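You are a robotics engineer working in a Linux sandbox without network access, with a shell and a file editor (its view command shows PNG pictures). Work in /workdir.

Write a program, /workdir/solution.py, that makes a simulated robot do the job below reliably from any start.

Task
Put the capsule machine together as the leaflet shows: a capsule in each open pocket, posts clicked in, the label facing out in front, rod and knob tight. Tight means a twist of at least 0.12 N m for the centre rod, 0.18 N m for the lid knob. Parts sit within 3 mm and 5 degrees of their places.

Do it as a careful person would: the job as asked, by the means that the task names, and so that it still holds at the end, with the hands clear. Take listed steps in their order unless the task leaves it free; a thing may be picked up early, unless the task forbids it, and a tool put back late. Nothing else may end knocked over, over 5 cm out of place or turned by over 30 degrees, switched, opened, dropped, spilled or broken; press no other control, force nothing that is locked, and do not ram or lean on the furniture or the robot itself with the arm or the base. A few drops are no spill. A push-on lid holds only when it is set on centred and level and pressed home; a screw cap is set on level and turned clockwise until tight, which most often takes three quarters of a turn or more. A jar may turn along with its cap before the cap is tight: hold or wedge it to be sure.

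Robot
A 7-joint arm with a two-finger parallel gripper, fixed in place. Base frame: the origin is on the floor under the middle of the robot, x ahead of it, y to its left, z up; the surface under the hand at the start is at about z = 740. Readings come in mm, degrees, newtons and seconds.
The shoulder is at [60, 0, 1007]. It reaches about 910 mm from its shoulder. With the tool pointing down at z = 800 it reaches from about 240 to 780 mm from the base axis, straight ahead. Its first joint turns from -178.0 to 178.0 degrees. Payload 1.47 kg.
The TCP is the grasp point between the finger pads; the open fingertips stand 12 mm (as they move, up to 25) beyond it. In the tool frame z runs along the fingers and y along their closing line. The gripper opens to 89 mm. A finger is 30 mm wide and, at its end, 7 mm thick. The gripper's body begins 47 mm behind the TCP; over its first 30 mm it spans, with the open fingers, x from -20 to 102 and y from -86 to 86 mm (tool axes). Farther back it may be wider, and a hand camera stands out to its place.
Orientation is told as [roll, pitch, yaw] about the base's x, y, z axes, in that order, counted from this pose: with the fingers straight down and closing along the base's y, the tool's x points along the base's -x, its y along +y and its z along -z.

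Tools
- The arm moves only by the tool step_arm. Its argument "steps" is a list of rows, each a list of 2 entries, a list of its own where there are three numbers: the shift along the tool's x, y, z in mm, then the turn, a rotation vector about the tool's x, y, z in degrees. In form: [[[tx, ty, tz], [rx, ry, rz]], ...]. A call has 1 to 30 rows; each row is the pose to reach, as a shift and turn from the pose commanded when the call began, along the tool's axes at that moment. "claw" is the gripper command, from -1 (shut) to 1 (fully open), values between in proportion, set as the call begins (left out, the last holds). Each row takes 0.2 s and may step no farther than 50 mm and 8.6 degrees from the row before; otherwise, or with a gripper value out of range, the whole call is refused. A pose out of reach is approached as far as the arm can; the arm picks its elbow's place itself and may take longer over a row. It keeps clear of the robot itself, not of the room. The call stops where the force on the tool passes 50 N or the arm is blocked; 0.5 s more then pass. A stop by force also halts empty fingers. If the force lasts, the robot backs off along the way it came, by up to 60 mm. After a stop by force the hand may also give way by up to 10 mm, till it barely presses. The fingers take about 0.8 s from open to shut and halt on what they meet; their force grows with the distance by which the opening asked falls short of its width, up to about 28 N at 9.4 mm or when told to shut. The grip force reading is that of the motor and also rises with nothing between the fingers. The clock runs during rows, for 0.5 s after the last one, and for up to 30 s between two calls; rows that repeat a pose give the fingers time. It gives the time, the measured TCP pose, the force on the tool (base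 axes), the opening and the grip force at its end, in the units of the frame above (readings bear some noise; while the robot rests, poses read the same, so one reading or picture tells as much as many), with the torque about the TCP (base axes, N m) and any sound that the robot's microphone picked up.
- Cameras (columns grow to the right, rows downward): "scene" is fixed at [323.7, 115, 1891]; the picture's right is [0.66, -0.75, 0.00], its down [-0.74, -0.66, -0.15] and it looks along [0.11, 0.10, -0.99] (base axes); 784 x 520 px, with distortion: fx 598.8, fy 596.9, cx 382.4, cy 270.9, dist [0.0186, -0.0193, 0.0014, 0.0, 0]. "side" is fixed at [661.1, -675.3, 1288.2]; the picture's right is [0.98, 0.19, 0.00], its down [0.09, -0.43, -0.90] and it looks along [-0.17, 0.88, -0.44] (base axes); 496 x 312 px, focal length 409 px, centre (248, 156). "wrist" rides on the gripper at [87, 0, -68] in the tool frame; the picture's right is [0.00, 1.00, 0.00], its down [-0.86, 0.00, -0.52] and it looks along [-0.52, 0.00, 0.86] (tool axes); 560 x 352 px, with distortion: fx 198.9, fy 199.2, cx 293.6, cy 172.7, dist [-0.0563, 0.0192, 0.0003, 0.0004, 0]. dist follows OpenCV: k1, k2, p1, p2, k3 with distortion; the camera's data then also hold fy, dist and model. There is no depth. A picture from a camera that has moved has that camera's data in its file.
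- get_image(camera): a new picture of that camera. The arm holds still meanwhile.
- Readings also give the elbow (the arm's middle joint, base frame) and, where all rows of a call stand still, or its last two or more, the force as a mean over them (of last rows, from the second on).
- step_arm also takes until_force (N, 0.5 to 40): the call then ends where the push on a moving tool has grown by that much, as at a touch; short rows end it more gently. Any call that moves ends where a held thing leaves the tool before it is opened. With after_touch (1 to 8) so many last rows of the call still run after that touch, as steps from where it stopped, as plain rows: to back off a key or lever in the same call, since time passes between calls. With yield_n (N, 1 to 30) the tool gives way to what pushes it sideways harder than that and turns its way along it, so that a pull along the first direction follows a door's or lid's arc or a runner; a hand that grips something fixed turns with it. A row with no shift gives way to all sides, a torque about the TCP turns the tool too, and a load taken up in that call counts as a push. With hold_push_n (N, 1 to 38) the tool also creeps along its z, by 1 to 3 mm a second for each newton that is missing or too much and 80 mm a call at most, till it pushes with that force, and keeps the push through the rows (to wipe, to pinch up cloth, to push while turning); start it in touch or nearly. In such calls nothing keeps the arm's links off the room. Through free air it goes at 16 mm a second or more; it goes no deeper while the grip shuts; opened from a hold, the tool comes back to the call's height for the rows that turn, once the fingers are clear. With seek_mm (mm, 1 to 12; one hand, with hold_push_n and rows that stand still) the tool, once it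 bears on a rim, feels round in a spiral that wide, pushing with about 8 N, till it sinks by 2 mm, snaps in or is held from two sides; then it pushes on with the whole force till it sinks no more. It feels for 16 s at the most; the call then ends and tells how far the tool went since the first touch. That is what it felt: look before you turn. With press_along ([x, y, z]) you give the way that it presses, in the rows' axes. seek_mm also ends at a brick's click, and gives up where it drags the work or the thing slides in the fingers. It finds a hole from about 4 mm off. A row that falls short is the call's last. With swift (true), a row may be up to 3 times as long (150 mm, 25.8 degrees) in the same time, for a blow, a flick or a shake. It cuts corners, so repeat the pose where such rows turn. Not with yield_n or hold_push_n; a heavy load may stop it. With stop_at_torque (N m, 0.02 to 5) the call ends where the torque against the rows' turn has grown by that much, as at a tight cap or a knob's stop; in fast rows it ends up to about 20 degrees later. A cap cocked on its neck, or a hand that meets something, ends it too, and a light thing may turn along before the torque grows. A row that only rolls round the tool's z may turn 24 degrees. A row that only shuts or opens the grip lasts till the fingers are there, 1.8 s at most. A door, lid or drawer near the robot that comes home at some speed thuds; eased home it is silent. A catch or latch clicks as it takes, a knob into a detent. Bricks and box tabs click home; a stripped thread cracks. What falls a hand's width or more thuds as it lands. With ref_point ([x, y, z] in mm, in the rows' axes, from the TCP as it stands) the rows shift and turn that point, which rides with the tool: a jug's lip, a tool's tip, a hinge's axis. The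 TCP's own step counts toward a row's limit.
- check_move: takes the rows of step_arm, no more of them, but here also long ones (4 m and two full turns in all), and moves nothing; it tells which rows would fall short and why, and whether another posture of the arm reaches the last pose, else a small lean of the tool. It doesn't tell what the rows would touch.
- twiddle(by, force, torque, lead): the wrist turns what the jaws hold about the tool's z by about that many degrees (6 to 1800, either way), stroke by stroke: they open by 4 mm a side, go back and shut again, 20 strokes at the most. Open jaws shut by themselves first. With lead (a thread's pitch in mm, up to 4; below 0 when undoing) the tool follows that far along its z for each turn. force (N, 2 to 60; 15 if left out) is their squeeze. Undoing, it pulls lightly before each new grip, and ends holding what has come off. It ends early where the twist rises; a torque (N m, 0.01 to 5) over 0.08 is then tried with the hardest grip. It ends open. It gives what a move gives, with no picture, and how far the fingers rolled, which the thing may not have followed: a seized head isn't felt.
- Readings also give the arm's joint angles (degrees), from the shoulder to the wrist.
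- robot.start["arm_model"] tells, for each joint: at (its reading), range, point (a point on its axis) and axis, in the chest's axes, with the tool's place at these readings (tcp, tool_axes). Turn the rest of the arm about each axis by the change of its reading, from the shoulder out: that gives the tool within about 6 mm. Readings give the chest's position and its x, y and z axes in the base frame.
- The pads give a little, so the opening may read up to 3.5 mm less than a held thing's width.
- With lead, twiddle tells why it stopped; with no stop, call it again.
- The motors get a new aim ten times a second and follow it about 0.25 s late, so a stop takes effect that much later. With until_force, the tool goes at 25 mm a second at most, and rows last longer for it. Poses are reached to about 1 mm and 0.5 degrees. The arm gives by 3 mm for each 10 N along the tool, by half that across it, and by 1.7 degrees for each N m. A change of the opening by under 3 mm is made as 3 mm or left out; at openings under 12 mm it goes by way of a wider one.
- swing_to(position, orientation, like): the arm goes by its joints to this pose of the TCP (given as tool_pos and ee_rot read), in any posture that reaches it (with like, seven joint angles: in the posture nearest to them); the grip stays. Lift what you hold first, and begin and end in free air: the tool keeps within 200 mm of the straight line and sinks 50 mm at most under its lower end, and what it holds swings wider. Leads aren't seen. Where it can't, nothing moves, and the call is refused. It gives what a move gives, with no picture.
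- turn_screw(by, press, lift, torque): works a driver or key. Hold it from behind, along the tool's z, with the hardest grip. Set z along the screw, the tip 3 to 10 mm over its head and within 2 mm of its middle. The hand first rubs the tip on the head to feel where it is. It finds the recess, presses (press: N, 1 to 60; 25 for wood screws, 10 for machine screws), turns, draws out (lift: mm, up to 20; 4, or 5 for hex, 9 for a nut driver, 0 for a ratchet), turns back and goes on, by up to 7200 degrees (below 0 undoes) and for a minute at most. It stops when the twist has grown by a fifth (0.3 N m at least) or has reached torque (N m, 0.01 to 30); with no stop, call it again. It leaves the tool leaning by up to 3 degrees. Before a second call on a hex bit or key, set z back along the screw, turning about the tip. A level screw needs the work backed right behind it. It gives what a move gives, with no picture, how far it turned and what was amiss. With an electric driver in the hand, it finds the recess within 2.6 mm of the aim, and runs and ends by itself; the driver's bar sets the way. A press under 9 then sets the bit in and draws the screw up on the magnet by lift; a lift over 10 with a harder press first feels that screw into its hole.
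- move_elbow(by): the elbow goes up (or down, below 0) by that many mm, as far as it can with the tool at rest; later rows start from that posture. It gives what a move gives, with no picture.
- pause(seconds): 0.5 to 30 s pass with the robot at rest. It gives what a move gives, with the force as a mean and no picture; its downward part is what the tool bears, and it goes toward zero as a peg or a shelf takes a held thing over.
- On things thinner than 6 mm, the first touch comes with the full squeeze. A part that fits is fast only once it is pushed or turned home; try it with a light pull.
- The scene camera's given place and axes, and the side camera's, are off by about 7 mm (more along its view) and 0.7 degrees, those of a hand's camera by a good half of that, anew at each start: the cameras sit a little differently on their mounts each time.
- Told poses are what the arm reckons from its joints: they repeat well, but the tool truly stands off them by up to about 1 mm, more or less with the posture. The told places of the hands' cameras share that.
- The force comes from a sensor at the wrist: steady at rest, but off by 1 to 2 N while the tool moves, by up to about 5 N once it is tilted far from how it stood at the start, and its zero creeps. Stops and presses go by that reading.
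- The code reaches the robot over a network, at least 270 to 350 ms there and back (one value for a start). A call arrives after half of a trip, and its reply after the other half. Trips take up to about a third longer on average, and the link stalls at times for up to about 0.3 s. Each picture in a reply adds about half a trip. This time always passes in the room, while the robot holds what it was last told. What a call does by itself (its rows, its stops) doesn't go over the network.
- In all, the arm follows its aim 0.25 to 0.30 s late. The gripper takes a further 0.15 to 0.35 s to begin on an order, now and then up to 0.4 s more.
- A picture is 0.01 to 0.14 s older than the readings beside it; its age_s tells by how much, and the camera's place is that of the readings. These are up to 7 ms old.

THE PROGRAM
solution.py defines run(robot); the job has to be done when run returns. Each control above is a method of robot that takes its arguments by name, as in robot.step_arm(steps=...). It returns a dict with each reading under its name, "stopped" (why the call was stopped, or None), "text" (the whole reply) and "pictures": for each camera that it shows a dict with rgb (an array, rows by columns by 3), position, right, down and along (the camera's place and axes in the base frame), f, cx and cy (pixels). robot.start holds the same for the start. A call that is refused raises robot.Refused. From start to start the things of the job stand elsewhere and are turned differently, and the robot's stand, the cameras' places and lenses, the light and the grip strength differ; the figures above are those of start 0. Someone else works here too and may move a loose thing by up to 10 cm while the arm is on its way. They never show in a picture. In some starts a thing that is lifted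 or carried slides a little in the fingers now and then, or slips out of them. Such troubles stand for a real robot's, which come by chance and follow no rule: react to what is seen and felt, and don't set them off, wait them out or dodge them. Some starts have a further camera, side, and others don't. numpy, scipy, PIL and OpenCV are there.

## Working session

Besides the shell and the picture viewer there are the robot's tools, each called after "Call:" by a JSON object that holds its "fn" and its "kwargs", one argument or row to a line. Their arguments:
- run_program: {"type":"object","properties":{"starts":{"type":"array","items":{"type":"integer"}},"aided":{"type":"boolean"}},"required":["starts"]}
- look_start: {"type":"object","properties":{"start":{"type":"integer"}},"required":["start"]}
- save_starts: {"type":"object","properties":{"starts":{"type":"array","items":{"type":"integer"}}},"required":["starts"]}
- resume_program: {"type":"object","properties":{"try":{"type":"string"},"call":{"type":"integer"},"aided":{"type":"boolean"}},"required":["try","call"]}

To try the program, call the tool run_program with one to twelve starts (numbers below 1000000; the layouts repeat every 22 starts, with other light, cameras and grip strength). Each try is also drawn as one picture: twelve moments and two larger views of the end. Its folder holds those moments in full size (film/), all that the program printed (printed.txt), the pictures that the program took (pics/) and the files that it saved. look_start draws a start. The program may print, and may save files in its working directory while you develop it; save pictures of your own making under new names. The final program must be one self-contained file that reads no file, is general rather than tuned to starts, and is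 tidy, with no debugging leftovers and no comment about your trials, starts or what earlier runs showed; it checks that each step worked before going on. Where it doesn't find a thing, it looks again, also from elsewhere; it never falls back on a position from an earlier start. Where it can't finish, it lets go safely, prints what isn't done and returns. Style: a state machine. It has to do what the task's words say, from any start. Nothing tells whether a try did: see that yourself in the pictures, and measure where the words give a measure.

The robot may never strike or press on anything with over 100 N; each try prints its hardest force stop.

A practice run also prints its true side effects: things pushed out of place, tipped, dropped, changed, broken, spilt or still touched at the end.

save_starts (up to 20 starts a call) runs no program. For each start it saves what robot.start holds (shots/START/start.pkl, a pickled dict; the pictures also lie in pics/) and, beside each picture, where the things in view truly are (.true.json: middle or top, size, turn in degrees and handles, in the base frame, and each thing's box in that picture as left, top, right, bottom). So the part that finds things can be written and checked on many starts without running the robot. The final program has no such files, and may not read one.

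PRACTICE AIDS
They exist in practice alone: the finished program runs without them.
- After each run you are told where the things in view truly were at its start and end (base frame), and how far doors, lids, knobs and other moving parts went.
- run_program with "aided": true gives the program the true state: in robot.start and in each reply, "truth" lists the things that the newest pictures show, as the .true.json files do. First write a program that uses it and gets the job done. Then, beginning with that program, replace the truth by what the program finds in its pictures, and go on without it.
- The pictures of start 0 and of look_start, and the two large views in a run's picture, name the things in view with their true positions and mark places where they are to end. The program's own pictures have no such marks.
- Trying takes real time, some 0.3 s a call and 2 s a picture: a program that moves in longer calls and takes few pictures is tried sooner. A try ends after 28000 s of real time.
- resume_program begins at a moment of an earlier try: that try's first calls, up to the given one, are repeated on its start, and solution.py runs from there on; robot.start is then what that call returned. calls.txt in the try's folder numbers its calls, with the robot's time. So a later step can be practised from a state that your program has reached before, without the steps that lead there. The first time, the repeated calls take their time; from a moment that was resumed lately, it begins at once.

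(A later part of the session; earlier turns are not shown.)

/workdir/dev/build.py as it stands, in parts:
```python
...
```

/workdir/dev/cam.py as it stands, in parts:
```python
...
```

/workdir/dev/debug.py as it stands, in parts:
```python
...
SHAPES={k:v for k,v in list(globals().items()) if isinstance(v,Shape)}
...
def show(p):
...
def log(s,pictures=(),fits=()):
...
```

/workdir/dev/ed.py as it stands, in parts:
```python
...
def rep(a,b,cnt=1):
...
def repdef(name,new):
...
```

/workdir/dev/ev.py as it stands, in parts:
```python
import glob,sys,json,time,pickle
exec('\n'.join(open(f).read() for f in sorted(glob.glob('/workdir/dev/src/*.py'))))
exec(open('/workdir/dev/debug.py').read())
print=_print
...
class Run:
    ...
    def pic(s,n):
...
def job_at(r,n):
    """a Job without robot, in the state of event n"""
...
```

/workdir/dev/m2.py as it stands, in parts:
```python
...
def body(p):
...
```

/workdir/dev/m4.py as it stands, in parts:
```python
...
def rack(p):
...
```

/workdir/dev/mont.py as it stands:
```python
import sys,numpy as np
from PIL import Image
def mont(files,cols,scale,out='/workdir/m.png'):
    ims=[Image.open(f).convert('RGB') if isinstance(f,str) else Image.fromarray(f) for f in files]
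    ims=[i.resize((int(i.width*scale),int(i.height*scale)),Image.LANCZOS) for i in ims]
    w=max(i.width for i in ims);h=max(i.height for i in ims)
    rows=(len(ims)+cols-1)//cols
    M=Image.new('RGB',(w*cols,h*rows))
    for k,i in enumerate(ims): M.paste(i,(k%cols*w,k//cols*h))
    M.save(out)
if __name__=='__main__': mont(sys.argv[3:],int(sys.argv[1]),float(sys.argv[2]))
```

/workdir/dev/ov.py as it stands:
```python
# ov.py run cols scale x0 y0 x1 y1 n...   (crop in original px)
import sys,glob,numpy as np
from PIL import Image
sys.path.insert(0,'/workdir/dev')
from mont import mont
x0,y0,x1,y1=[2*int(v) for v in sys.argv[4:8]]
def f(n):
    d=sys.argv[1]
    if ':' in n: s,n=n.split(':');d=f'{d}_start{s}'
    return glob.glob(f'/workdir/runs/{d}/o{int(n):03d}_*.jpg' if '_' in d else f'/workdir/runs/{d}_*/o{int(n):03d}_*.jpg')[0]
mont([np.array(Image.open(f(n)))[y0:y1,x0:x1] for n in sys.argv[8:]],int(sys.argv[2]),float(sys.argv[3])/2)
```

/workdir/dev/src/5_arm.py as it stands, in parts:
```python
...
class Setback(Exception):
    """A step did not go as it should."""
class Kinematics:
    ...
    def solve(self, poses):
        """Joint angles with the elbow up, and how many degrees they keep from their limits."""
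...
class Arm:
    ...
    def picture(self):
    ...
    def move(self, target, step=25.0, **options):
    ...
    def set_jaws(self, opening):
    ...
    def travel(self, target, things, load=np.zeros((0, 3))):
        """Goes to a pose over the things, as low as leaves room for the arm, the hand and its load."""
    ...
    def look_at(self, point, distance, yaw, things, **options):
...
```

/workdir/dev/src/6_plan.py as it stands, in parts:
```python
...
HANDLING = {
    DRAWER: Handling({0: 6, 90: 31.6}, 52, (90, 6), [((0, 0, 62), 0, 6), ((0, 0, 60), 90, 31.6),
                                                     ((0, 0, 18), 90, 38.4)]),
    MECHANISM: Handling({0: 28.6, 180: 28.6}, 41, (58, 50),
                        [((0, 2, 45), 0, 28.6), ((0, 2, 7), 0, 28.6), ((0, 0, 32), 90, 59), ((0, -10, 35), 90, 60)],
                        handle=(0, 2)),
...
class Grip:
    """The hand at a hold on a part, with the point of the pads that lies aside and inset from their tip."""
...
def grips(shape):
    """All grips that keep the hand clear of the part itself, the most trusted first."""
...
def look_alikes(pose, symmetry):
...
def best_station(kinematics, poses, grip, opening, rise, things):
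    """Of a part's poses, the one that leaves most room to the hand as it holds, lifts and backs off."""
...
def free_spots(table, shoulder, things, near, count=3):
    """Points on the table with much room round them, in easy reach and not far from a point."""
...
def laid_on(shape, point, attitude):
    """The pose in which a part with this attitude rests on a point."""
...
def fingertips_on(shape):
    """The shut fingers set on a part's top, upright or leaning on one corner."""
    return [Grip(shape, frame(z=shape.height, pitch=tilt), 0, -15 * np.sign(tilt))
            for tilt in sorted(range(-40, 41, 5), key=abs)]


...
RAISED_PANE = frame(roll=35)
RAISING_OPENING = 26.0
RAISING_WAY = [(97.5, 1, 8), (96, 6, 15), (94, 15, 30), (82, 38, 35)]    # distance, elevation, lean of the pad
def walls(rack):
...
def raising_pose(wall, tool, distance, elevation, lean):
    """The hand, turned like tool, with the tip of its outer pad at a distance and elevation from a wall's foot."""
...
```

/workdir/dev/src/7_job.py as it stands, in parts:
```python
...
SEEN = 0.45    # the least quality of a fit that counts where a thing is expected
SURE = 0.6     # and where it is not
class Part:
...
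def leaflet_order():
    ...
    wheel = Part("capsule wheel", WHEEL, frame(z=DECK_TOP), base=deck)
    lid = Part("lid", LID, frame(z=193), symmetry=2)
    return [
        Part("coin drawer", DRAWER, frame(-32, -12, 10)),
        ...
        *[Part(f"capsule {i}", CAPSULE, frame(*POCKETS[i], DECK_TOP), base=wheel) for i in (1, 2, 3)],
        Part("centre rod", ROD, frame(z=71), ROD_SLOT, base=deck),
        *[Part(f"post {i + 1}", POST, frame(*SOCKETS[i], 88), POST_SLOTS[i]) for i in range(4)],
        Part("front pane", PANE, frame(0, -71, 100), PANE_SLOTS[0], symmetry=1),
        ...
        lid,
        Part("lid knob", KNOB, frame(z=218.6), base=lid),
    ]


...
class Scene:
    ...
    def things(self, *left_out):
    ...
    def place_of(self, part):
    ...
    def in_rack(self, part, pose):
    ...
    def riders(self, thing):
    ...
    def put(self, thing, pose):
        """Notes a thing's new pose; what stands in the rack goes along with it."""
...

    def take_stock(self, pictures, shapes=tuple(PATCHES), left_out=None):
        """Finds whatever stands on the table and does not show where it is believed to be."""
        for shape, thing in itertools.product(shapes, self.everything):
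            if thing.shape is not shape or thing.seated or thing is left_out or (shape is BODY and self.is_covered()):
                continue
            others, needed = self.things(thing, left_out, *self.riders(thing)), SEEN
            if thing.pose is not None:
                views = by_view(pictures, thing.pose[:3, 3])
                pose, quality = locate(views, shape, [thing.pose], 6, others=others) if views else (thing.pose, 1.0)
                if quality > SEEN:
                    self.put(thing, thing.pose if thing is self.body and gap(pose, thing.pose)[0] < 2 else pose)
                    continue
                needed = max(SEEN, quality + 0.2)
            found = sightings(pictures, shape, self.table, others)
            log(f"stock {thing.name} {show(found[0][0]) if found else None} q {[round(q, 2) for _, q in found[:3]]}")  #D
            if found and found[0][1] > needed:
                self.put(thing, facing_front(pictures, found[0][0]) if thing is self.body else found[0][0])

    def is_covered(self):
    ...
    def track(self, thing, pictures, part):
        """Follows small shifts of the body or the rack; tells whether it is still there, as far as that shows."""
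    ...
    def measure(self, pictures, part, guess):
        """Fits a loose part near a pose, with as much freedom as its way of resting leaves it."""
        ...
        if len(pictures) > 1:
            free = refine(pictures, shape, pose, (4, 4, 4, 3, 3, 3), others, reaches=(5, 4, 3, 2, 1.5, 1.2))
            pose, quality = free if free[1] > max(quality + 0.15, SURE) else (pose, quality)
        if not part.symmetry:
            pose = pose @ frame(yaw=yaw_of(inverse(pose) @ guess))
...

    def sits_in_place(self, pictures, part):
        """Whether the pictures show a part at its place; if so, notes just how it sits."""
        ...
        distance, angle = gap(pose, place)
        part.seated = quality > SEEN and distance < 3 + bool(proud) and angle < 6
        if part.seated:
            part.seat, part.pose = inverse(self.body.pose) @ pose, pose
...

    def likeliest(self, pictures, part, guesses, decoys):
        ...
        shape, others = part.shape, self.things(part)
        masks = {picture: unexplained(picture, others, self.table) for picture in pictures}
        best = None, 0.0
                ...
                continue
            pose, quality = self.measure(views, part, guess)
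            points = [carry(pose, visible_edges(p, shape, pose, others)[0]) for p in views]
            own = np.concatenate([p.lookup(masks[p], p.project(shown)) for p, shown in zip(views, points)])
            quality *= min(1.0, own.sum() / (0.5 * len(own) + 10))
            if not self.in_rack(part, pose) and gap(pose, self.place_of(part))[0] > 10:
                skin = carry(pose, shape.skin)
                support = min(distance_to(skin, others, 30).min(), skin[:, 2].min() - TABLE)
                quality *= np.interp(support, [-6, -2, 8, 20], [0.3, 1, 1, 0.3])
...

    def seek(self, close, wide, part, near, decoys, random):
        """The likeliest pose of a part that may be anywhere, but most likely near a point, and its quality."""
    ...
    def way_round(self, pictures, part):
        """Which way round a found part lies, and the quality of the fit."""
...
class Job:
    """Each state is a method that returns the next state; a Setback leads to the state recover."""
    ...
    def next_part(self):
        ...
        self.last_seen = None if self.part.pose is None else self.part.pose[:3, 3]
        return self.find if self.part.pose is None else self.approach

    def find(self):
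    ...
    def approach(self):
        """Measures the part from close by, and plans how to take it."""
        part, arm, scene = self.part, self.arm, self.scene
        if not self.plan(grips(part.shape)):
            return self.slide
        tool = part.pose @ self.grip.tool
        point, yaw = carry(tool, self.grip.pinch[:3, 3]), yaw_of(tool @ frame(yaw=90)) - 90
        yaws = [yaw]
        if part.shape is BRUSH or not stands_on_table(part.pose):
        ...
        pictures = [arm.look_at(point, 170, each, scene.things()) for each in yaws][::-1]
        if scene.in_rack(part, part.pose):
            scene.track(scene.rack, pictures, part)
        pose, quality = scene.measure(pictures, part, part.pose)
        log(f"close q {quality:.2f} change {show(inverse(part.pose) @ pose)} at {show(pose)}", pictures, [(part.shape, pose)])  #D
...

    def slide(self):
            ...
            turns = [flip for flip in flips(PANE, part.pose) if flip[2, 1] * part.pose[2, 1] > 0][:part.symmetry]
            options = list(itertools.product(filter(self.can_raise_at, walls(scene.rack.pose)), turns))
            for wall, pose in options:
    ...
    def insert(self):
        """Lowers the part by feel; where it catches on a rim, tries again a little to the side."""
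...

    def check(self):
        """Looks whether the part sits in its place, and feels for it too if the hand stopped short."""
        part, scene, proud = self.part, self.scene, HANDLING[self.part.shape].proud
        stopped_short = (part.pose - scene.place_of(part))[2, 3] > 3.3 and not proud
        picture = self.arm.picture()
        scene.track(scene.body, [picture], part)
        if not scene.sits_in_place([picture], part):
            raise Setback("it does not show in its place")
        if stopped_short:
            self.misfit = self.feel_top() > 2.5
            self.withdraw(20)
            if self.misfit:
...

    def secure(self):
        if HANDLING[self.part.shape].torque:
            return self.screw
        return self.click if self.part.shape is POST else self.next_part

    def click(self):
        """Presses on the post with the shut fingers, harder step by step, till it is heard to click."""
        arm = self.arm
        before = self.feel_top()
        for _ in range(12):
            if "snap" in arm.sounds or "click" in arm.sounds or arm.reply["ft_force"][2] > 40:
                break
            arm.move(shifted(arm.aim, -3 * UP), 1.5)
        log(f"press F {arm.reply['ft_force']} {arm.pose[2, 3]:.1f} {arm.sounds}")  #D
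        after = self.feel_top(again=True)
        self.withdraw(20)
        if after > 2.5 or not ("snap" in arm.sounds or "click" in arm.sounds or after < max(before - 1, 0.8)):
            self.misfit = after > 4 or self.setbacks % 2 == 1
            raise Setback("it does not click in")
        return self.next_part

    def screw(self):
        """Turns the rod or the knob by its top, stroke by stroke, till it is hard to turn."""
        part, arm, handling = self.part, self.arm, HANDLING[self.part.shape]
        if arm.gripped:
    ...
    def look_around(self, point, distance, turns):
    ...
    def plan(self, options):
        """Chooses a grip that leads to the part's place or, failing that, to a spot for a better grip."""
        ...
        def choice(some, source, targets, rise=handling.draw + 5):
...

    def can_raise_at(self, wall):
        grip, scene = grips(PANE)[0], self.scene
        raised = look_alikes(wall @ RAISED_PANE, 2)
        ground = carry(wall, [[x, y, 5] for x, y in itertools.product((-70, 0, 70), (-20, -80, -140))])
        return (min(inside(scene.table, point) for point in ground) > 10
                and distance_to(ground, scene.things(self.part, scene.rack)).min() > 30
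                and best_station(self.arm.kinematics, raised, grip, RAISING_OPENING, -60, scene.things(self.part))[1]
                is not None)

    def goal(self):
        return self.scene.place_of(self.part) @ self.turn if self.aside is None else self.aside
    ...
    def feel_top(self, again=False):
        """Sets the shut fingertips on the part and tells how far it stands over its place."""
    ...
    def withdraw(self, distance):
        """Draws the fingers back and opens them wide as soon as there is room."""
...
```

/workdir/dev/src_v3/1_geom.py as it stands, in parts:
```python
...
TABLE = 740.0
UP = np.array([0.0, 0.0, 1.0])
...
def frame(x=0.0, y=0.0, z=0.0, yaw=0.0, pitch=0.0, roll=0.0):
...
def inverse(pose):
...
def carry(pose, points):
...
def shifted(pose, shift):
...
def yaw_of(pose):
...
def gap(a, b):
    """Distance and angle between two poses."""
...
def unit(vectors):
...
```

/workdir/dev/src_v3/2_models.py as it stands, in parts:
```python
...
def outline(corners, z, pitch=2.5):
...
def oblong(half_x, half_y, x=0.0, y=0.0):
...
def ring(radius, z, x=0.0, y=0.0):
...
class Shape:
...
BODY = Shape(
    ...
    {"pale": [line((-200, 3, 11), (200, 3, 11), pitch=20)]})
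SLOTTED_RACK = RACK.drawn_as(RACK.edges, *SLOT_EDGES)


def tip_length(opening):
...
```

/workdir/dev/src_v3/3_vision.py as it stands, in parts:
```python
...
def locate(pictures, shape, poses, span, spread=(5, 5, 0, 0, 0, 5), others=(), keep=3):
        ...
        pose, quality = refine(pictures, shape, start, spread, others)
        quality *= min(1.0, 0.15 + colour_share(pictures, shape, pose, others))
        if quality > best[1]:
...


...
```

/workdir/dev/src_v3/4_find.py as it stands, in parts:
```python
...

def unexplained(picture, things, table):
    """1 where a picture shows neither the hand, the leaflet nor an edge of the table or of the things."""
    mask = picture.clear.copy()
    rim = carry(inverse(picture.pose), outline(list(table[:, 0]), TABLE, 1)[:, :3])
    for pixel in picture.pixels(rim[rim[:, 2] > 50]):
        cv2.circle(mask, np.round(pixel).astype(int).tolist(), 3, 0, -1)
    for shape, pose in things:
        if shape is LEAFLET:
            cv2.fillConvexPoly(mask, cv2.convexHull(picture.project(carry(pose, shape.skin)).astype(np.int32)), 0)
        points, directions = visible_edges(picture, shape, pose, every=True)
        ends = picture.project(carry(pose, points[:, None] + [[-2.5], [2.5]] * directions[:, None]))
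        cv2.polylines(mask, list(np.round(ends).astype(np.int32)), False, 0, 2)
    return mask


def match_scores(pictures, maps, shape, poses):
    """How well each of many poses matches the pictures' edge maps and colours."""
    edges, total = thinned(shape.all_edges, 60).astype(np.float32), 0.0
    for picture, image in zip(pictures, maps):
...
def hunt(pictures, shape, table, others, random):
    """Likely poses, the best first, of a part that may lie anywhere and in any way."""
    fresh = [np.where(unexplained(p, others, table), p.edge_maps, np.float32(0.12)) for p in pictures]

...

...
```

View /workdir/m.png

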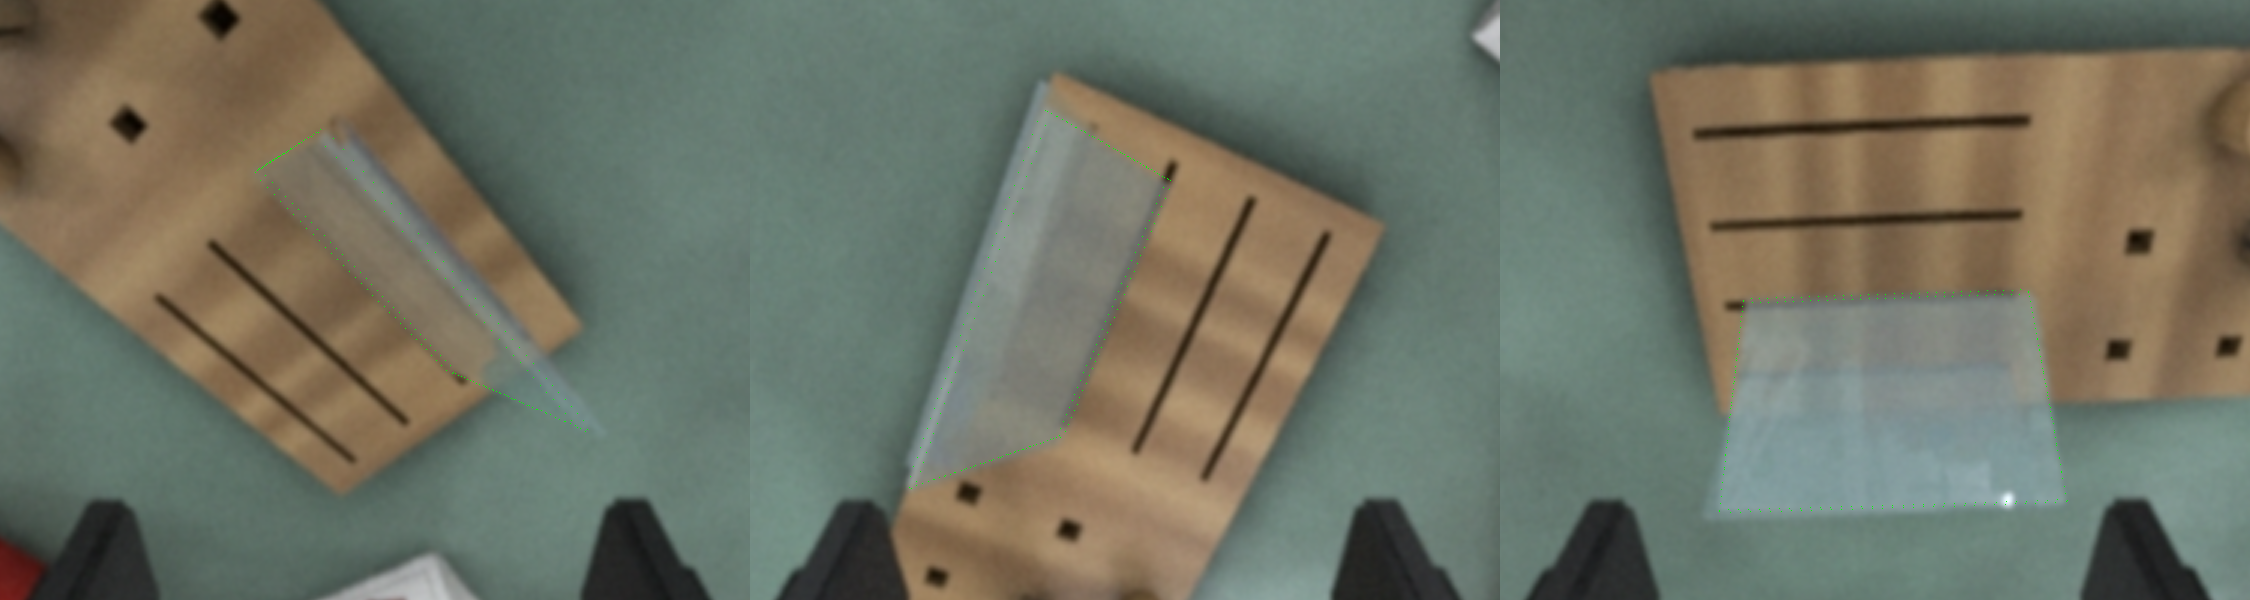

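```bash
cd /workdir/dev; cat > /tmp/q.py <<'EOF'
import sys; sys.path.insert(0,'/workdir/dev')
from t9 import *
import ev;ev.log=lambda *a:None
G=np.array([[x,0,z] for x in range(-56,57,8) for z in range(24,62,6)])
def st(h): return ' '.join(f'{np.percentile(h[:,0],10):.0f}-{np.percentile(h[:,0],90):.0f} {np.percentile(h[:,1],10):.2f}-{np.percentile(h[:,1],90):.2f} {np.median(h[:,2]):.2f}'.replace('0.','.').split()) if len(h)>8 else '-'
for name,r,evs in events('020',['41','39','42','43','55']):
    e=evs[0]
    if e['n'] not in(639,569,519,857,388): continue
    j=job_at(r,e['n']);P=[r.pic(x['n']) for x in evs];sc=j.scene
    pose=frame(321.4,640.2,762,44.4,1.5,-28.2) if e['n']==639 else e['fits'][0][1] if e['n']==857 else sc.seek(P[:3],P[3:],j.part,carry(P[0].told,[0,-25,250]),[],j.random)[0]
    for p in by_view(P,pose[:3,3])[:4]:
        hsv=cv2.cvtColor(cv2.GaussianBlur(p.rgb,(0,0),.7),cv2.COLOR_RGB2HSV);px=p.project(carry(pose,G));h=p.lookup(hsv,px)
        b=carry(inverse(sc.rack.pose),p.on_level(px,TABLE+22));wood=(abs(b[:,:2])<(138,76)).all(1);tab=(abs(b[:,:2])>(150,88)).any(1)
        c=abs(unit(p.pose[:3,3]-carry(pose,PANE.middle))@pose[:3,1])
        print(name[9:],f'cos {c:.2f} wood:',st(h[wood]),'| table:',st(h[tab]),'|| bare',st(hsv[p.colours['wood']>0]),'|',st(hsv[p.colours['green']>0]))
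EOF
python3 /tmp/q.py
```

```text
39 cos 0.34 wood: 37-43 .20-.22 .99 | table: - || bare 31-35 .33-.44 1.18 | 151-162 .14-.18 1.00
39 cos 0.12 wood: 32-34 .36-.37 1.16 | table: - || bare 30-35 .35-.43 1.24 | 150-162 .14-.18 1.00
39 cos 0.05 wood: 33-36 .23-.30 1.08 | table: - || bare 30-35 .35-.43 1.17 | 151-160 .15-.18 1.00
39 cos 0.02 wood: 34-37 .17-.21 .90 | table: - || bare 31-42 .31-.50 1.14 | 150-162 .14-.18 1.00
39 cos 0.82 wood: - | table: 3-202 .03-.60 1.11 || bare 31-36 .30-.45 1.08 | 149-158 .15-.18 1.00
39 cos 0.94 wood: - | table: 51-61 .03-.06 1.38 || bare 31-42 .31-.51 1.14 | 150-162 .14-.18 1.00
41 cos 0.48 wood: 56-77 .06-.10 1.01 | table: - || bare 30-34 .29-.41 1.19 | 150-161 .14-.18 1.00
41 cos 0.22 wood: 36-40 .23-.27 1.03 | table: - || bare 31-38 .28-.42 1.01 | 151-163 .14-.19 1.00
41 cos 0.89 wood: 92-177 .04-.11 1.13 | table: - || bare 31-36 .34-.42 1.10 | 151-161 .15-.18 1.00
41 cos 0.41 wood: 48-94 .09-.14 .98 | table: - || bare 31-37 .31-.44 1.13 | 150-158 .15-.18 1.00
42 cos 0.15 wood: 32-37 .34-.35 1.01 | table: - || bare 31-42 .27-.43 1.10 | 150-165 .14-.19 1.00
42 cos 0.32 wood: 40-45 .20-.21 .91 | table: - || bare 32-39 .26-.40 1.06 | 151-170 .14-.19 1.00
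42 cos 0.18 wood: 32-36 .31-.32 1.12 | table: - || bare 30-39 .25-.40 1.14 | 148-167 .13-.18 1.00
42 cos 0.07 wood: 35-44 .42-.54 1.00 | table: - || bare 32-42 .25-.40 1.11 | 149-166 .14-.19 1.00
43 cos 0.99 wood: - | table: 172-177 .13-.15 1.08 || bare 28-35 .30-.43 1.14 | 152-173 .14-.18 1.00
43 cos 0.99 wood: - | table: 169-174 .14-.16 1.08 || bare 30-37 .31-.45 1.05 | 152-162 .15-.18 1.00
43 cos 0.92 wood: - | table: 169-175 .14-.16 1.06 || bare 30-35 .33-.44 1.08 | 150-175 .14-.18 1.00
43 cos 0.81 wood: - | table: 155-174 .13-.16 1.12 || bare 31-40 .28-.43 1.07 | 150-159 .15-.18 1.00
55 cos 0.16 wood: 32-34 .36-.38 1.15 | table: - || bare 31-41 .24-.42 1.09 | 150-164 .14-.18 1.00
55 cos 0.35 wood: 38-44 .21-.23 .90 | table: - || bare 32-37 .28-.41 1.05 | 152-165 .15-.19 1.00
55 cos 0.05 wood: 39-47 .38-.49 1.10 | table: - || bare 32-39 .26-.40 1.03 | 153-163 .14-.18 1.00
55 cos 0.36 wood: 38-43 .20-.22 .97 | table: - || bare 32-40 .25-.42 1.07 | 150-158 .15-.19 1.00
55 cos 0.10 wood: 32-34 .36-.38 1.11 | table: - || bare 30-34 .32-.43 1.21 | 149-165 .14-.18 1.00
55 cos 0.36 wood: 39-45 .20-.23 .96 | table: - || bare 32-37 .27-.41 1.14 | 152-160 .15-.19 1.00
55 cos 0.01 wood: 46-64 .05-.10 .95 | table: - || bare 31-34 .34-.42 1.17 | 151-160 .14-.18 1.00
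55 cos 0.24 wood: 33-37 .31-.35 1.05 | table: - || bare 31-39 .31-.44 1.13 | 150-159 .15-.19 1.00
```

```bash
cd /workdir && cat > /tmp/e7.py <<'EOF'
import sys; sys.path.insert(0,'/workdir/dev')
from ed import *
repdef('unexplained','''
def unexplained(picture, things, table):
    """A picture in which the leaflet and the edges of the table and of the things count as hidden."""
    mask = picture.clear.copy()
    rim = carry(inverse(picture.pose), outline(list(table[:, 0]), TABLE, 1)[:, :3])
    for pixel in picture.pixels(rim[rim[:, 2] > 50]):
        cv2.circle(mask, np.round(pixel).astype(int).tolist(), 3, 0, -1)
    for shape, pose in things:
        if shape is LEAFLET:
            hull = cv2.convexHull(picture.project(carry(pose, shape.skin)).astype(np.int32))
            cv2.polylines(cv2.fillConvexPoly(mask, hull, 0), [hull], True, 0, 8)
        points, directions = visible_edges(picture, shape, pose, every=True)
        ends = picture.project(carry(pose, points[:, None] + [[-2.5], [2.5]] * directions[:, None]))
        cv2.polylines(mask, list(np.round(ends).astype(np.int32)), False, 0, 2)
    rest = copy.copy(picture)
    rest.clear = mask
    return rest
''')
rep('np.where(unexplained(p, others, table), p.edge_maps','np.where(unexplained(p, others, table).clear, p.edge_maps')
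rep('''        masks = {picture: unexplained(picture, others, self.table) for picture in pictures}''','''        rests = {picture: unexplained(picture, others, self.table) for picture in pictures}''')
rep('''            pose, quality = self.measure(views, part, guess)
            points = [carry(pose, visible_edges(p, shape, pose, others)[0]) for p in views]
            own = np.concatenate([p.lookup(masks[p], p.project(shown)) for p, shown in zip(views, points)])
            quality *= min(1.0, own.sum() / (0.5 * len(own) + 10))
''','''            pose, quality = self.measure(views, part, guess)
            views = [rests[view] for view in views]
            quality = min(quality, 0.05 + refine(views, shape, pose, (0.1, 0.1, 0, 0, 0, 0), others, reaches=(1.2,))[1])
            points = [carry(pose, visible_edges(p, shape, pose, others)[0]) for p in views]
            own = np.concatenate([p.lookup(p.clear, p.project(shown)) for p, shown in zip(views, points)])
            quality *= min(1.0, own.sum() / (0.3 * len(own) + 10))
''')
EOF
python3 /tmp/e7.py; cd dev
(python3 t10.py 020 36:275 36:482 36:926 39:569 39:592 41:380 41:403 41:443 41:475 41:639 41:662 41:680 41:156 > /tmp/a.txt 2>&1 & python3 t10.py 020 42:34 42:176 42:408 42:467 42:519 42:531 43:349 43:499 43:522 44:351 55:388 55:400 57:129 39:69 46:526 > /tmp/b.txt 2>&1; wait; cat /tmp/a.txt /tmp/b.txt)
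```

```text
36 275 post 1 search 0.79 [285.4 192.4 750.0 / 0.0 0.0 -7.1] [] 1s
36 482 post 3 search 0.95 [347.0 240.6 750.0 / 0.0 0.0 -7.7] [(0, 0)] 1s
36 926 lid knob search 0.55 0.91 [359.1 -472.8 762.6 / 168.0 -2.7 38.2] [] 4s
39 569 plain pane 3 search 0.83 [594.1 175.4 748.1 / 7.6 -0.0 1.4] [(7, 1)] 1s
39 592 plain pane 3 search 0.88 [595.1 146.4 748.1 / -7.7 -0.0 1.4] [(7, 0)] 2s
41 156 capsule 2 search 0.67 0.20 0.34 [534.5 361.5 837.8 / 5.5 -2.1 -44.9] [(0, 1323)] 17s
41 380 post 3 search 0.26 0.91 [468.1 510.6 740.5 / 0.0 0.0 -45.7] [(0, 0)] 11s
41 403 post 3 search 0.17 0.78 [447.5 492.6 748.6 / -86.9 4.2 90.6] [(90, 2)] 10s
41 443 post 3 search 0.15 0.79 [36.4 670.8 750.1 / -90.3 -2.2 179.8] [(90, 1)] 7s
41 475 post 3 search 0.86 [219.8 506.7 750.0 / 0.0 0.0 44.4] [(0, 0)] 1s
41 639 plain pane 2 search 0.28 0.65 0.56 [319.5 642.3 766.7 / -27.4 1.3 44.4] [(28, 6)] 13s
41 662 plain pane 2 search 0.26 0.49 0.52 [319.3 593.2 763.0 / 90.1 1.6 -45.3] [(28, 109)] 13s
41 680 plain pane 2 search 0.21 0.67 0.51 [320.5 641.6 768.0 / 29.1 -1.5 -135.5] [(28, 7)] 13s
39 69 deck plate search 1.00 [608.2 56.0 740.0 / 0.0 0.0 -92.0] [(0, 0)] 4s
42 34 coin mechani search 0.25 0.29 [287.3 -53.4 740.0 / 0.0 0.0 -88.8] [(0, 235)] 13s
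42 176 capsule 1 search 0.89 [510.1 -494.7 740.0 / 0.0 0.0 0.0] [(0, 1)] 2s
42 408 post 3 search 0.17 0.97 [482.7 194.5 762.0 / 0.0 0.0 -90.6] [(0, 0)] 10s
42 467 post 4 search 0.21 0.98 [581.1 43.6 741.0 / 0.0 0.0 -1.9] [] 11s
42 519 front pane search 0.78 [561.5 126.6 748.1 / 7.9 0.0 0.3] [(7, 1)] 2s
42 531 front pane search 0.86 [561.2 127.0 748.1 / 8.1 0.0 0.3] [(7, 2)] 1s
43 349 post 4 search 0.97 [380.3 252.6 750.0 / 0.0 0.0 -3.5] [] 1s
43 499 front pane search 0.82 [550.9 138.7 748.1 / 7.1 -0.0 -2.8] [(7, 0)] 1s
43 522 front pane search 0.86 [551.5 138.8 748.1 / 7.8 -0.0 -2.9] [(7, 1)] 1s
44 351 post 4 search 0.91 [142.0 523.4 750.0 / 0.0 0.0 40.3] [] 2s
46 526 lid search 0.97 [700.8 -123.5 740.0 / 0.0 0.0 8.9] [(0, 0)] 1s
55 388 front pane search 0.85 [310.7 574.5 748.1 / 8.0 0.0 60.1] [(7, 1)] 2s
55 400 front pane search 0.82 [311.3 573.7 748.1 / 7.5 0.0 60.1] [(7, 1)] 1s
57 129 capsule 1 search 0.86 [343.0 -411.2 740.0 / 0.0 0.0 -0.0] [(0, 1)] 2s
```

```bash
cd /workdir/dev; grep -h "body q .* rack" ../runs/020_*/log.txt | awk '{print $4}' | sort -n | awk '{a[NR]=$1} END{for(i=1;i<=14;i++) printf a[i]" "; print "n="NR}'; grep -h "body q .* machine" ../runs/020_*/log.txt | awk '{print $4}' | sort -n | awk '{a[NR]=$1} END{for(i=1;i<=14;i++) printf a[i]" "; print "n="NR}'; cat > /tmp/q.py <<'EOF'
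import sys; sys.path.insert(0,'/workdir/dev')
from t9 import *
import collections,re
D=collections.defaultdict(list)
for d in sorted(glob.glob('/workdir/runs/020_*')):
    r=Run(d.split('/')[-1])
    for e in r.ev:
        if e['tag']!='placed': continue
        nm,pose=e['fits'][0];sh=SHAPES[nm]
        p=r.pic(e['n']);o=r.things(e['n'])
        t,c=true_of(e,nm,pose);ok=nm in('ROD','KNOB') or t is not None and np.linalg.norm(t['centre']-c)<9
        D[nm,ok].append((refine([p],sh,pose,(.1,.1,2*(nm in('ROD','KNOB','POST')),0,0,0),o)[1],colour_share([p],sh,pose,o)))
for k,v in sorted(D.items()):
    v=np.array(v);print(k,len(v),'q',np.sort(v[:,0])[:4] if k[1] else np.sort(v[:,0])[-4:],'col',np.sort(v[:,1])[:4] if k[1] else np.sort(v[:,1])[-4:])
EOF
python3 /tmp/q.py
```

```text
0.30 0.30 0.32 0.36 0.49 0.54 0.64 0.64 0.66 0.69 0.71 0.71 0.71 0.73 n=111
0.00 0.53 0.53 0.57 0.58 0.63 0.64 0.64 0.65 0.65 0.65 0.66 0.66 0.66 n=396
('BRUSH', np.True_) 12 q [0.59 0.68 0.69 0.71] col [0.54 0.94 0.94 0.94]
('CAPSULE', np.True_) 35 q [0.6  0.62 0.62 0.62] col [1. 1. 1. 1.]
('DECK', np.True_) 12 q [0.7  0.77 0.86 0.93] col [1. 1. 1. 1.]
('DRAWER', np.True_) 12 q [0.63 0.64 0.73 0.74] col [0.57 0.67 0.92 0.95]
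('LID', np.True_) 11 q [0.51 0.93 0.93 0.95] col [0.95 1.   1.   1.  ]
('MECHANISM', np.False_) 2 q [0.09 0.17] col [0. 0.]
('MECHANISM', np.True_) 12 q [0.84 0.91 0.91 0.91] col [1. 1. 1. 1.]
('PANE', np.False_) 3 q [0.38 0.53 0.56] col [1. 1. 1.]
('PANE', np.True_) 42 q [0.67 0.67 0.77 0.81] col [1. 1. 1. 1.]
('POST', np.False_) 36 q [1. 1. 1. 1.] col [1. 1. 1. 1.]
('POST', np.True_) 22 q [0.91 0.94 0.97 0.97] col [1. 1. 1. 1.]
('ROD', True) 2 q [0.7  0.82] col [1. 1.]
('WHEEL', np.True_) 12 q [0.9  0.9  0.94 0.94] col [1. 1. 1. 1.]
```

```bash
cd /workdir/dev; cat > /tmp/q.py <<'EOF'
import sys; sys.path.insert(0,'/workdir/dev')
from t9 import *
for d in sorted(glob.glob('/workdir/runs/020_*')):
    r=Run(d.split('/')[-1])
    for e in r.ev:
        if e['tag']!='placed': continue
        nm,pose=e['fits'][0];sh=SHAPES[nm]
        if nm!='PANE': continue
        t,c=true_of(e,nm,pose);ok=t is not None and np.linalg.norm(t['centre']-c)<9
        if not ok: print(d[-2:],e['n'],t and (t['centre']-c).round())
EOF
python3 /tmp/q.py; grep -h "placed q" ../runs/020_*/log.txt | awk '$4>0.25 && $4<0.66{print $1,$4}' | sort -k2 -n | tr '\n' ';'
```

```text
41 834 [ -1. -99.  -0.]
41 836 [ -1. -99.  -0.]
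41 840 [ -1. -99.  -0.]
363@894 0.31;840@2103 0.49;527@1401 0.51;474@1147 0.52;112@223 0.58;163@320 0.58;32@72 0.63;124@255 0.64;199@391 0.64;33@76 0.64;
```

```bash
cd /workdir; python3 dev/ov.py 020 3 1 200 100 900 600 41:834 41:836 41:840; grep -A3 "840@2103" runs/020_start41/log.txt | cut -c1-150; grep -l "474@1147 placed" runs/020_*/log.txt;  grep -B6 "474@1147 placed" runs/020_*/log.txt | cut -c20-150
```

```text
840@2103 body q 0.79 machine body [0.5 -0.0 0.0 / 0.0 0.0 -0.2]
840@2103 placed q 0.49 [-0.9 0.5 0.0 / 0.0 0.0 0.4]
840@2103 === lid
840@2103 plan score 19.6 grip [-0.3 -0.4 40.4 / 0.0 15.0 60.0] pinch [-5. 18.]
844@2114 close q 0.97 change [-0.2 0.1 0.0 / 0.0 0.0 0.2] at [804.1 146.4 740.0 / 0.0 0.0 136.5]
848@2122 grip w 39.6 F [-0.8, 1.2, 1.6] miss [ 0.3 -0.3 -0.8]
853@2132 inhand q 0.82 [-0.1 -0.2 -0.4 / -0.0 -0.3 -0.0] slid q 0.72 [-0.0 -0.3 -0.5 / -0.0 -0.0 -0.0] w 39.6
runs/020_start57/log.txt
g.txt-452@1100 plan score 18.7 grip [-0.5 -0.3 41.0 / -0.0 20.0 30.0] pinch [-7. 18.]
g.txt-456@1110 close q 0.98 change [0.4 0.5 0.0 / 0.0 0.0 0.0] at [549.6 -588.6 740.0 / 0.0 0.0 101.4]
g.txt-460@1118 grip w 39.6 F [-0.1, 0.8, 0.8] miss [-0.5  0.1  0.4]
g.txt-465@1130 inhand q 0.84 [0.7 -0.1 0.2 / -0.0 -0.3 0.1] slid q 0.72 [0.8 -0.1 0.0 / 0.0 -0.1 0.1] w 39.6
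g.txt-468@1137 sunk [0.3 -0.4 30.7 / -0.4 0.1 0.1] F [-0.2, 0.2, -1.0] M [-0.01, -0.01, 0.01]
g.txt-470@1142 sunk [0.9 0.3 3.3 / 0.1 0.0 -0.2] F [0.4, 0.7, -1.1] M [-0.11, 0.03, -0.09]
g.txt:474@1147 placed q 0.52 [-0.2 -0.3 0.0 / 0.0 0.0 0.8]
```

View /workdir/m.png

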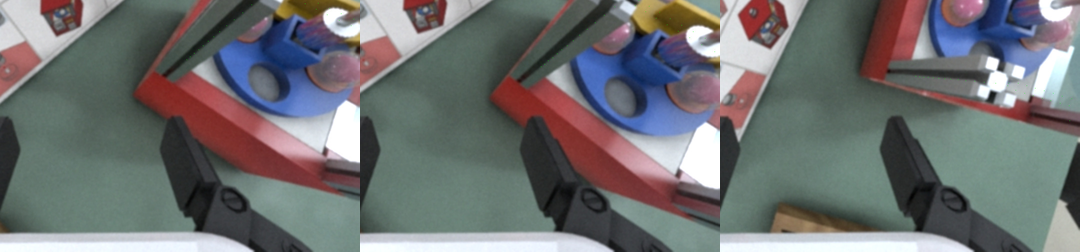

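```bash
cd /workdir/dev; cat > /tmp/q.py <<'EOF'
import sys; sys.path.insert(0,'/workdir/dev')
from t9 import *
import ev;ev.log=lambda *a:None
for name,r,evs in events('020',['42','43','55']):
    e=evs[0]
    if e['part']!='front pane': continue
    j=job_at(r,e['n']);P=[r.pic(x['n']) for x in evs];sc=j.scene;T=truth_for(j,evs);j.part.pose=None
    j.part.pose=sc.seek(P[:3],P[3:],j.part,carry(P[0].told,[0,-25,250]),[],j.random)[0]
    pose,q=sc.way_round(P[:3],j.part)
    print(name,e['n'],show(pose),round(q,2),T[0]['yaw'],np.round([label_match(P[:3],f) for f in flips(PANE,pose)],2),np.round([label_match(P,f) for f in flips(PANE,pose)],2))
for d in sorted(glob.glob('/workdir/runs/020_*')):
    r=Run(d.split('/')[-1]);E=[e for e in r.ev if e['tag']=='placed' and 'pane' in e['part']]
    if E and E[0]['part']=='front pane':
        pose=E[0]['fits'][0][1];print(d[-2:],[np.round([label_match([r.pic(e['n'])],f) for f in flips(PANE,pose)[:2]],2).tolist() for e in E[:4]])
EOF
python3 /tmp/q.py
```

```text
020_start42 519 [561.4 127.3 748.1 / 8.4 0.0 0.2] 0.66 0.0 [0.91 0.05 0.   0.  ] [2.96 0.26 0.   0.  ]
020_start42 531 [561.2 127.7 748.1 / 8.5 -0.0 0.3] 0.87 0.0 [0.92 0.   0.04 0.  ] [2.99 0.39 0.04 0.  ]
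020_start42 550 [561.8 121.5 748.0 / 4.8 -0.0 0.4] 0.86 0.0 [1.49 0.13 0.01 0.  ] [3.35 0.4  0.01 0.  ]
020_start42 575 [562.1 121.8 748.0 / 4.9 0.0 0.4] 0.92 0.0 [1.1  0.11 0.01 0.  ] [3.13 0.3  0.01 0.  ]
020_start42 599 [562.0 121.6 748.0 / 4.8 0.0 0.4] 0.87 0.0 [1.24 0.28 0.   0.  ] [3.43 0.6  0.   0.  ]
020_start42 617 [562.0 121.3 748.0 / 4.8 0.0 0.4] 0.91 0.0 [1.5  0.17 0.01 0.  ] [3.31 0.42 0.01 0.  ]
020_start43 499 [551.4 140.0 748.1 / 7.9 0.0 -2.8] 0.88 -3.0 [0.92 0.   0.   0.  ] [2.61 0.43 0.   0.  ]
020_start43 522 [551.4 139.9 748.1 / 8.4 0.0 -3.0] 0.81 -3.0 [ 0.41  0.02 -0.01  0.  ] [ 1.09  0.2  -0.01  0.  ]
020_start43 535 [551.3 141.3 748.1 / 9.1 -0.0 -3.0] 0.81 -3.0 [ 0.5   0.01 -0.01  0.  ] [ 1.58 -0.06 -0.01  0.  ]
020_start55 388 [310.2 574.6 748.1 / 8.3 -0.0 60.1] 0.85 60.0 [0.93 0.   0.03 0.  ] [ 2.65 -0.03  0.03  0.  ]
020_start55 400 [311.5 573.6 748.1 / 7.4 0.0 60.1] 0.82 60.0 [1.   0.01 0.02 0.  ] [1.7  0.24 0.02 0.  ]
36 [[0.0, 0.0], [0.82, 0.0], [1.24, 0.0], [0.78, 0.0]]
39 [[0.0, 0.0], [0.88, 0.0], [1.2, 0.0]]
41 [[0.0, 0.0], [0.0, 0.0], [0.05, 0.06], [0.0, 0.0]]
44 [[0.0, 0.0], [0.85, 0.0], [1.21, 0.0], [0.78, 0.0]]
45 [[0.0, 0.0], [0.93, 0.0], [1.27, 0.0], [0.87, 0.0]]
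46 [[0.0, 0.0], [0.94, 0.0], [1.16, 0.0], [0.96, 0.0]]
47 [[0.0, 0.0], [0.98, 0.0], [1.27, 0.0], [0.98, 0.0]]
48 [[0.0, 0.0], [1.04, 0.0], [1.26, 0.0], [0.89, 0.0]]
55 [[0.0, 0.0], [-0.15, 0.77], [-0.28, 1.26]]
57 [[0.0, 0.0], [0.94, 0.0], [1.27, 0.0], [0.87, 0.0]]
```

```bash
cd /workdir && cat > /tmp/e8.py <<'EOF'
import sys; sys.path.insert(0,'/workdir/dev')
from ed import *
repdef('check','''
    def check(self):
        """Looks whether the part sits in its place."""
        part, scene = self.part, self.scene
        stopped_short = (part.pose - scene.place_of(part))[2, 3] > 3.5 and not HANDLING[part.shape].proud
        picture = self.arm.picture()
        scene.track(scene.body, [picture], part)
        if not scene.sits_in_place([picture], part):
            raise Setback("it does not show in its place")
        return self.probe if stopped_short else self.secure
''')
repdef('secure','''
    def secure(self):
        last_steps = {ROD: self.screw, KNOB: self.screw, POST: self.click, PANE: self.probe}
        return last_steps.get(self.part.shape, self.next_part)

    def probe(self):
        """Feels whether the part has gone all the way in."""
        self.misfit = self.feel_top() > 2.5
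        self.withdraw(20)
        if self.misfit:
            raise Setback("it does not go all the way in")
        return self.read_label if self.part.shape is PANE and self.part.symmetry == 1 else self.next_part

    def read_label(self):
        pane, things = self.part.pose, self.scene.things()
        pictures = [self.arm.look_at(carry(pane, LABEL.mean(0)), 200, yaw_of(side) + 90, things)
                    for side in look_alikes(pane, 2)]
        outward, inward = (label_match(pictures, side) for side in look_alikes(pane, 2))
        log(f"reads {outward:.2f} {inward:.2f}", pictures, [(PANE, pane)])  #D
        self.misfit = inward > outward + 0.2
        if self.misfit:
            raise Setback("its label faces in")
        return self.next_part
''')
rep('''    return [Grip(shape, frame(z=shape.height, pitch=tilt), 0, -15 * np.sign(tilt))
            for tilt in sorted(range(-40, 41, 5), key=abs)]''','''    return [Grip(shape, frame(0, 0, shape.height, yaw, tilt), 0, -15 * np.sign(tilt))
            for tilt in sorted(range(-40, 41, 5), key=abs) for yaw in (0, 180)]''')
rep('''        part.seated = quality > SEEN and distance < 3 + bool(proud) and angle < 6
''','''        quality *= colour_worth(pictures, part.shape, pose, others) > 0.5
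        part.seated = quality > (SURE if part.shape is PANE else SEEN) and distance < 3 + bool(proud) and angle < 6
''')
repdef('colour_share','''
def colour_worth(pictures, shape, pose, others=()):
    """How well a thing's painted points show their colour, up to 1."""
    hits = []
    for picture, (colour, points) in itertools.product(pictures, shape.paints.items()):
        points = carry(pose, points)
        pixels = picture.project(points[in_sight(points, picture.pose[:3, 3], others)])
        hits.extend(picture.lookup(picture.colours[colour], pixels[picture.lookup(picture.clear, pixels) > 0]))
    return min(1.0, 0.15 + (np.mean(hits) if len(hits) > 6 else not shape.paints))
''')
rep('quality *= min(1.0, 0.15 + colour_share(pictures, shape, pose, others))','quality *= colour_worth(pictures, shape, pose, others)')
rep('''            free = refine(pictures, shape, pose, (4, 4, 4, 3, 3, 3), others, reaches=(5, 4, 3, 2, 1.5, 1.2))
            pose, quality = free if free[1] > max(quality + 0.15, SURE) else (pose, quality)
''','''            free, support = refine(pictures, shape, pose, (4, 4, 4, 3, 3, 3), others, reaches=(5, 4, 3, 2, 1.5, 1.2))
            support *= colour_worth(pictures, shape, free, others)
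            pose, quality = (free, support) if support > max(quality + 0.15, SURE) else (pose, quality)
''')
# rod tip
rep('''    lid = Part("lid", LID, frame(z=193), symmetry=2)
''','''    rod = Part("centre rod", ROD, frame(z=71), ROD_SLOT, base=deck)
''')
rep('''        Part("centre rod", ROD, frame(z=71), ROD_SLOT, base=deck),
''','''        rod,
''')
rep('''        lid,
        Part("lid knob", KNOB, frame(z=218.6), base=lid),''','''        Part("lid", LID, frame(z=193), symmetry=2),
        Part("lid knob", KNOB, frame(z=218.6), base=rod),''')
rep('''SLOTTED_RACK = RACK.drawn_as(RACK.edges, *SLOT_EDGES)
''','''SLOTTED_RACK = RACK.drawn_as(RACK.edges, *SLOT_EDGES)
ROD_TIP = ROD.drawn_as(shaft(3.8, 149, 160), ring(3.5, 160))
''')
rep('''        return self.find if self.part.pose is None else self.approach
''','''        return self.sight_rod if self.part.shape is KNOB else self.approach

    def sight_rod(self):
        """Measures where the tip of the rod is, since the rod may lean a little."""
        scene, rod = self.scene, self.part.base
        place = scene.body.pose @ rod.place
        pictures = self.look_around(carry(place, ROD.height * UP), 160, (110, 0, -110))
        fits = [refine(pictures, ROD_TIP, shifted(place, offset), (2, 2, 2, 0, 0, 0), scene.things(rod))
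                for offset in [(0, 0), *oblong(1.5, 1.5)]]
        pose, quality = max(fits, key=lambda fit: fit[1])
        log(f"tip q {quality:.2f} {show(inverse(place) @ pose)}", pictures, [(ROD_TIP, pose)])  #D
        if quality > SEEN:
            rod.seat = inverse(scene.body.pose) @ shifted(place, (pose - place)[:2, 3])
        return self.approach
''')
rep('''        part, arm, scene = self.part, self.arm, self.scene
        if not self.plan(grips(part.shape)):
            return self.slide
''','''        part, arm, scene = self.part, self.arm, self.scene
        if part.pose is None:
            return self.find
        if not self.plan(grips(part.shape)):
            return self.slide
''')
# J
rep('''        if scene.in_rack(part, part.pose):
            scene.track(scene.rack, pictures, part)
''','''        if scene.in_rack(part, part.pose) and not scene.track(scene.rack, pictures, part) and self.setbacks % 3 < 2:
            raise Setback("the rack is not where it was")
''')
rep('''        if quality > SEEN:
            self.put(thing, pose)
        return quality > SEEN or len(by_view''','''        is_there = quality > (SEEN if thing is self.body else SURE)
        if is_there:
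            self.put(thing, pose)
        return is_there or len(by_view''')
repdef('take_stock','''
    def take_stock(self, pictures, shapes=tuple(PATCHES), left_out=None):
        """Finds whatever stands on the table and does not show clearly where it is believed to be."""
        for shape, thing in itertools.product(shapes, self.everything):
            if thing.shape is not shape or thing.seated or thing is left_out or (shape is BODY and self.is_covered()):
                continue
            others, quality = self.things(thing, left_out, *self.riders(thing)), 0.0
            if thing.pose is not None:
                views = by_view(pictures, thing.pose[:3, 3])
                pose, quality = locate(views, shape, [thing.pose], 6, others=others) if views else (thing.pose, 1.0)
                if quality > SEEN and (thing is not self.body or gap(pose, thing.pose)[0] > 2):
                    self.put(thing, pose)
            found = sightings(pictures, shape, self.table, others) if quality < 0.8 else []
            if found: log(f"stock {thing.name} {quality:.2f} {show(found[0][0])} q {[round(q, 2) for _, q in found[:3]]}")  #D
            if found and found[0][1] > max(SEEN, quality + 0.15):
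                self.put(thing, facing_front(pictures, found[0][0]) if thing is self.body else found[0][0])
''')
# K
repdef('can_raise_at','''
    def can_raise_at(self, wall):
        grip, scene, kinematics = grips(PANE)[0], self.scene, self.arm.kinematics
        ground = carry(wall, [[x, y, 5] for x, y in itertools.product((-66, 0, 66), (-20, -80, -140))])
        raised = look_alikes(wall @ RAISED_PANE, 2)
        pose = best_station(kinematics, raised, grip, RAISING_OPENING, 25, scene.things(self.part))[1]
        return (pose is not None and min(inside(scene.table, point) for point in ground) > 0
                and distance_to(ground, scene.things(self.part, scene.rack)).min() > 20
                and kinematics.solve([raising_pose(wall, pose @ grip.tool, *RAISING_WAY[0])])[1][0] > 2)
''')
EOF
python3 /tmp/e8.py; cd dev; cat > /tmp/q.py <<'EOF'
import sys; sys.path.insert(0,'/workdir/dev')
from t8 import *
for d in sorted(glob.glob('/workdir/runs/020_*')):
    r=Run(d.split('/')[-1]);j=fresh(r,'front pane');sc=j.scene;K=j.arm.kinematics;out=d[-2:]
    for w in walls(sc.rack.pose):
        ok=j.can_raise_at(w);s='.'
        if ok:
            s=''
            for y in (0,180):
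                j.part.pose=w@RAISED_PANE@frame(yaw=y);s+='-' if not j.plan(grips(PANE)[:2]) else 'D' if j.aside is None else 's'
        out+=' '+s
    print(out,flush=True)
EOF
python3 /tmp/q.py
```

```text
36 DD DD DD DD DD DD . .
39 . DD DD DD . DD . .
41 DD . . . . . . .
42 . . DD DD DD DD . .
43 DD DD DD DD DD DD . .
44 DD . DD . . . . .
45 DD DD DD . . . . .
46 . . DD DD DD DD . .
47 DD . . . . . . .
48 . . DD . . DD . .
55 DD . DD DD . DD . .
57 . DD DD DD DD DD . .
```

```bash
cd /workdir && cat > dev/x3.py <<'EOF'
# dev harness: lets go of parts on purpose, to practise the recoveries.  CFG: name fragment -> (chance, modes)
_lift=Job.lift;_follow=Arm.follow;HS=dict(budget=None,done={},rng=None)
def lift(s):
    if HS['rng'] is None: HS['rng']=np.random.default_rng(int(np.asarray(SPY.start['pictures']['scene']['rgb']).sum())+SEED)
    rng=HS['rng'];HS['budget']=None;c=[v for k,v in CFG.items() if k in s.part.name]
    if c and not HS['done'].get(s.part.name):
        HS['done'][s.part.name]=1
        if rng.random()<c[0][0]:
            mode=rng.choice(c[0][1]);log('FORCED '+mode)
            if mode=='flat':
                _lift(s);a=s.arm;sp=free_spots(s.scene.table,a.kinematics.shoulder,s.scene.things(s.part),s.part.pose[:3,3])
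                for k in range(200):
                    pose=laid_on(s.part.shape,sp[rng.integers(3)]+3*UP,frame(yaw=rng.uniform(0,360),roll=rng.choice([-25,25])))
                    if best_station(a.kinematics,[pose],s.grip,60,40,s.scene.things(s.part))[1] is not None: break
                a.travel(pose@inverse(s.held),s.scene.things(s.part),carry(s.held,s.part.shape.skin))
                a.set_jaws(60);a.move(a.aim@frame(z=-60));a.set_jaws(0)
            HS['budget']=[mode,rng.uniform(s.grip.depth+3,150) if mode=='rise' else rng.uniform(.1,.75)*np.linalg.norm((s.goal()-s.part.pose)[:2,3]),s.arm.aim]
    return _lift(s)
def follow(a,poses,opening=None,**o):
    b=HS['budget']
    if b and a.gripped and opening is None:
        for i,p in enumerate(poses):
            d=(p-b[2])[:3,3];h=np.linalg.norm(d[:2])
            if (d[2]>b[1] or h>15) if b[0]=='rise' else h>b[1]:
                HS['budget']=None;_follow(a,poses[:i+1]);log(f'DROP up {d[2]:.0f} side {h:.0f}');a.set_jaws(max(a.opening+8,14));a.set_jaws(0);return _follow(a,poses[i:],opening,**o)
    return _follow(a,poses,opening,**o)
Job.lift=lift;Arm.follow=follow
EOF
cat > dev/mk.sh <<'EOF'
#!/bin/bash
# mk.sh "CFG dict" seed build-args...
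cd /workdir; (echo "CFG=$1;SEED=$2"; cat dev/x3.py) > /tmp/x.py; shift; shift; python3 dev/build.py add=/tmp/x.py "$@"
EOF
bash dev/mk.sh "{'pane':(1,['flat'])}" 0 "only=post,front pane,pane 1" skip=5
```

```text
2271 lines
```

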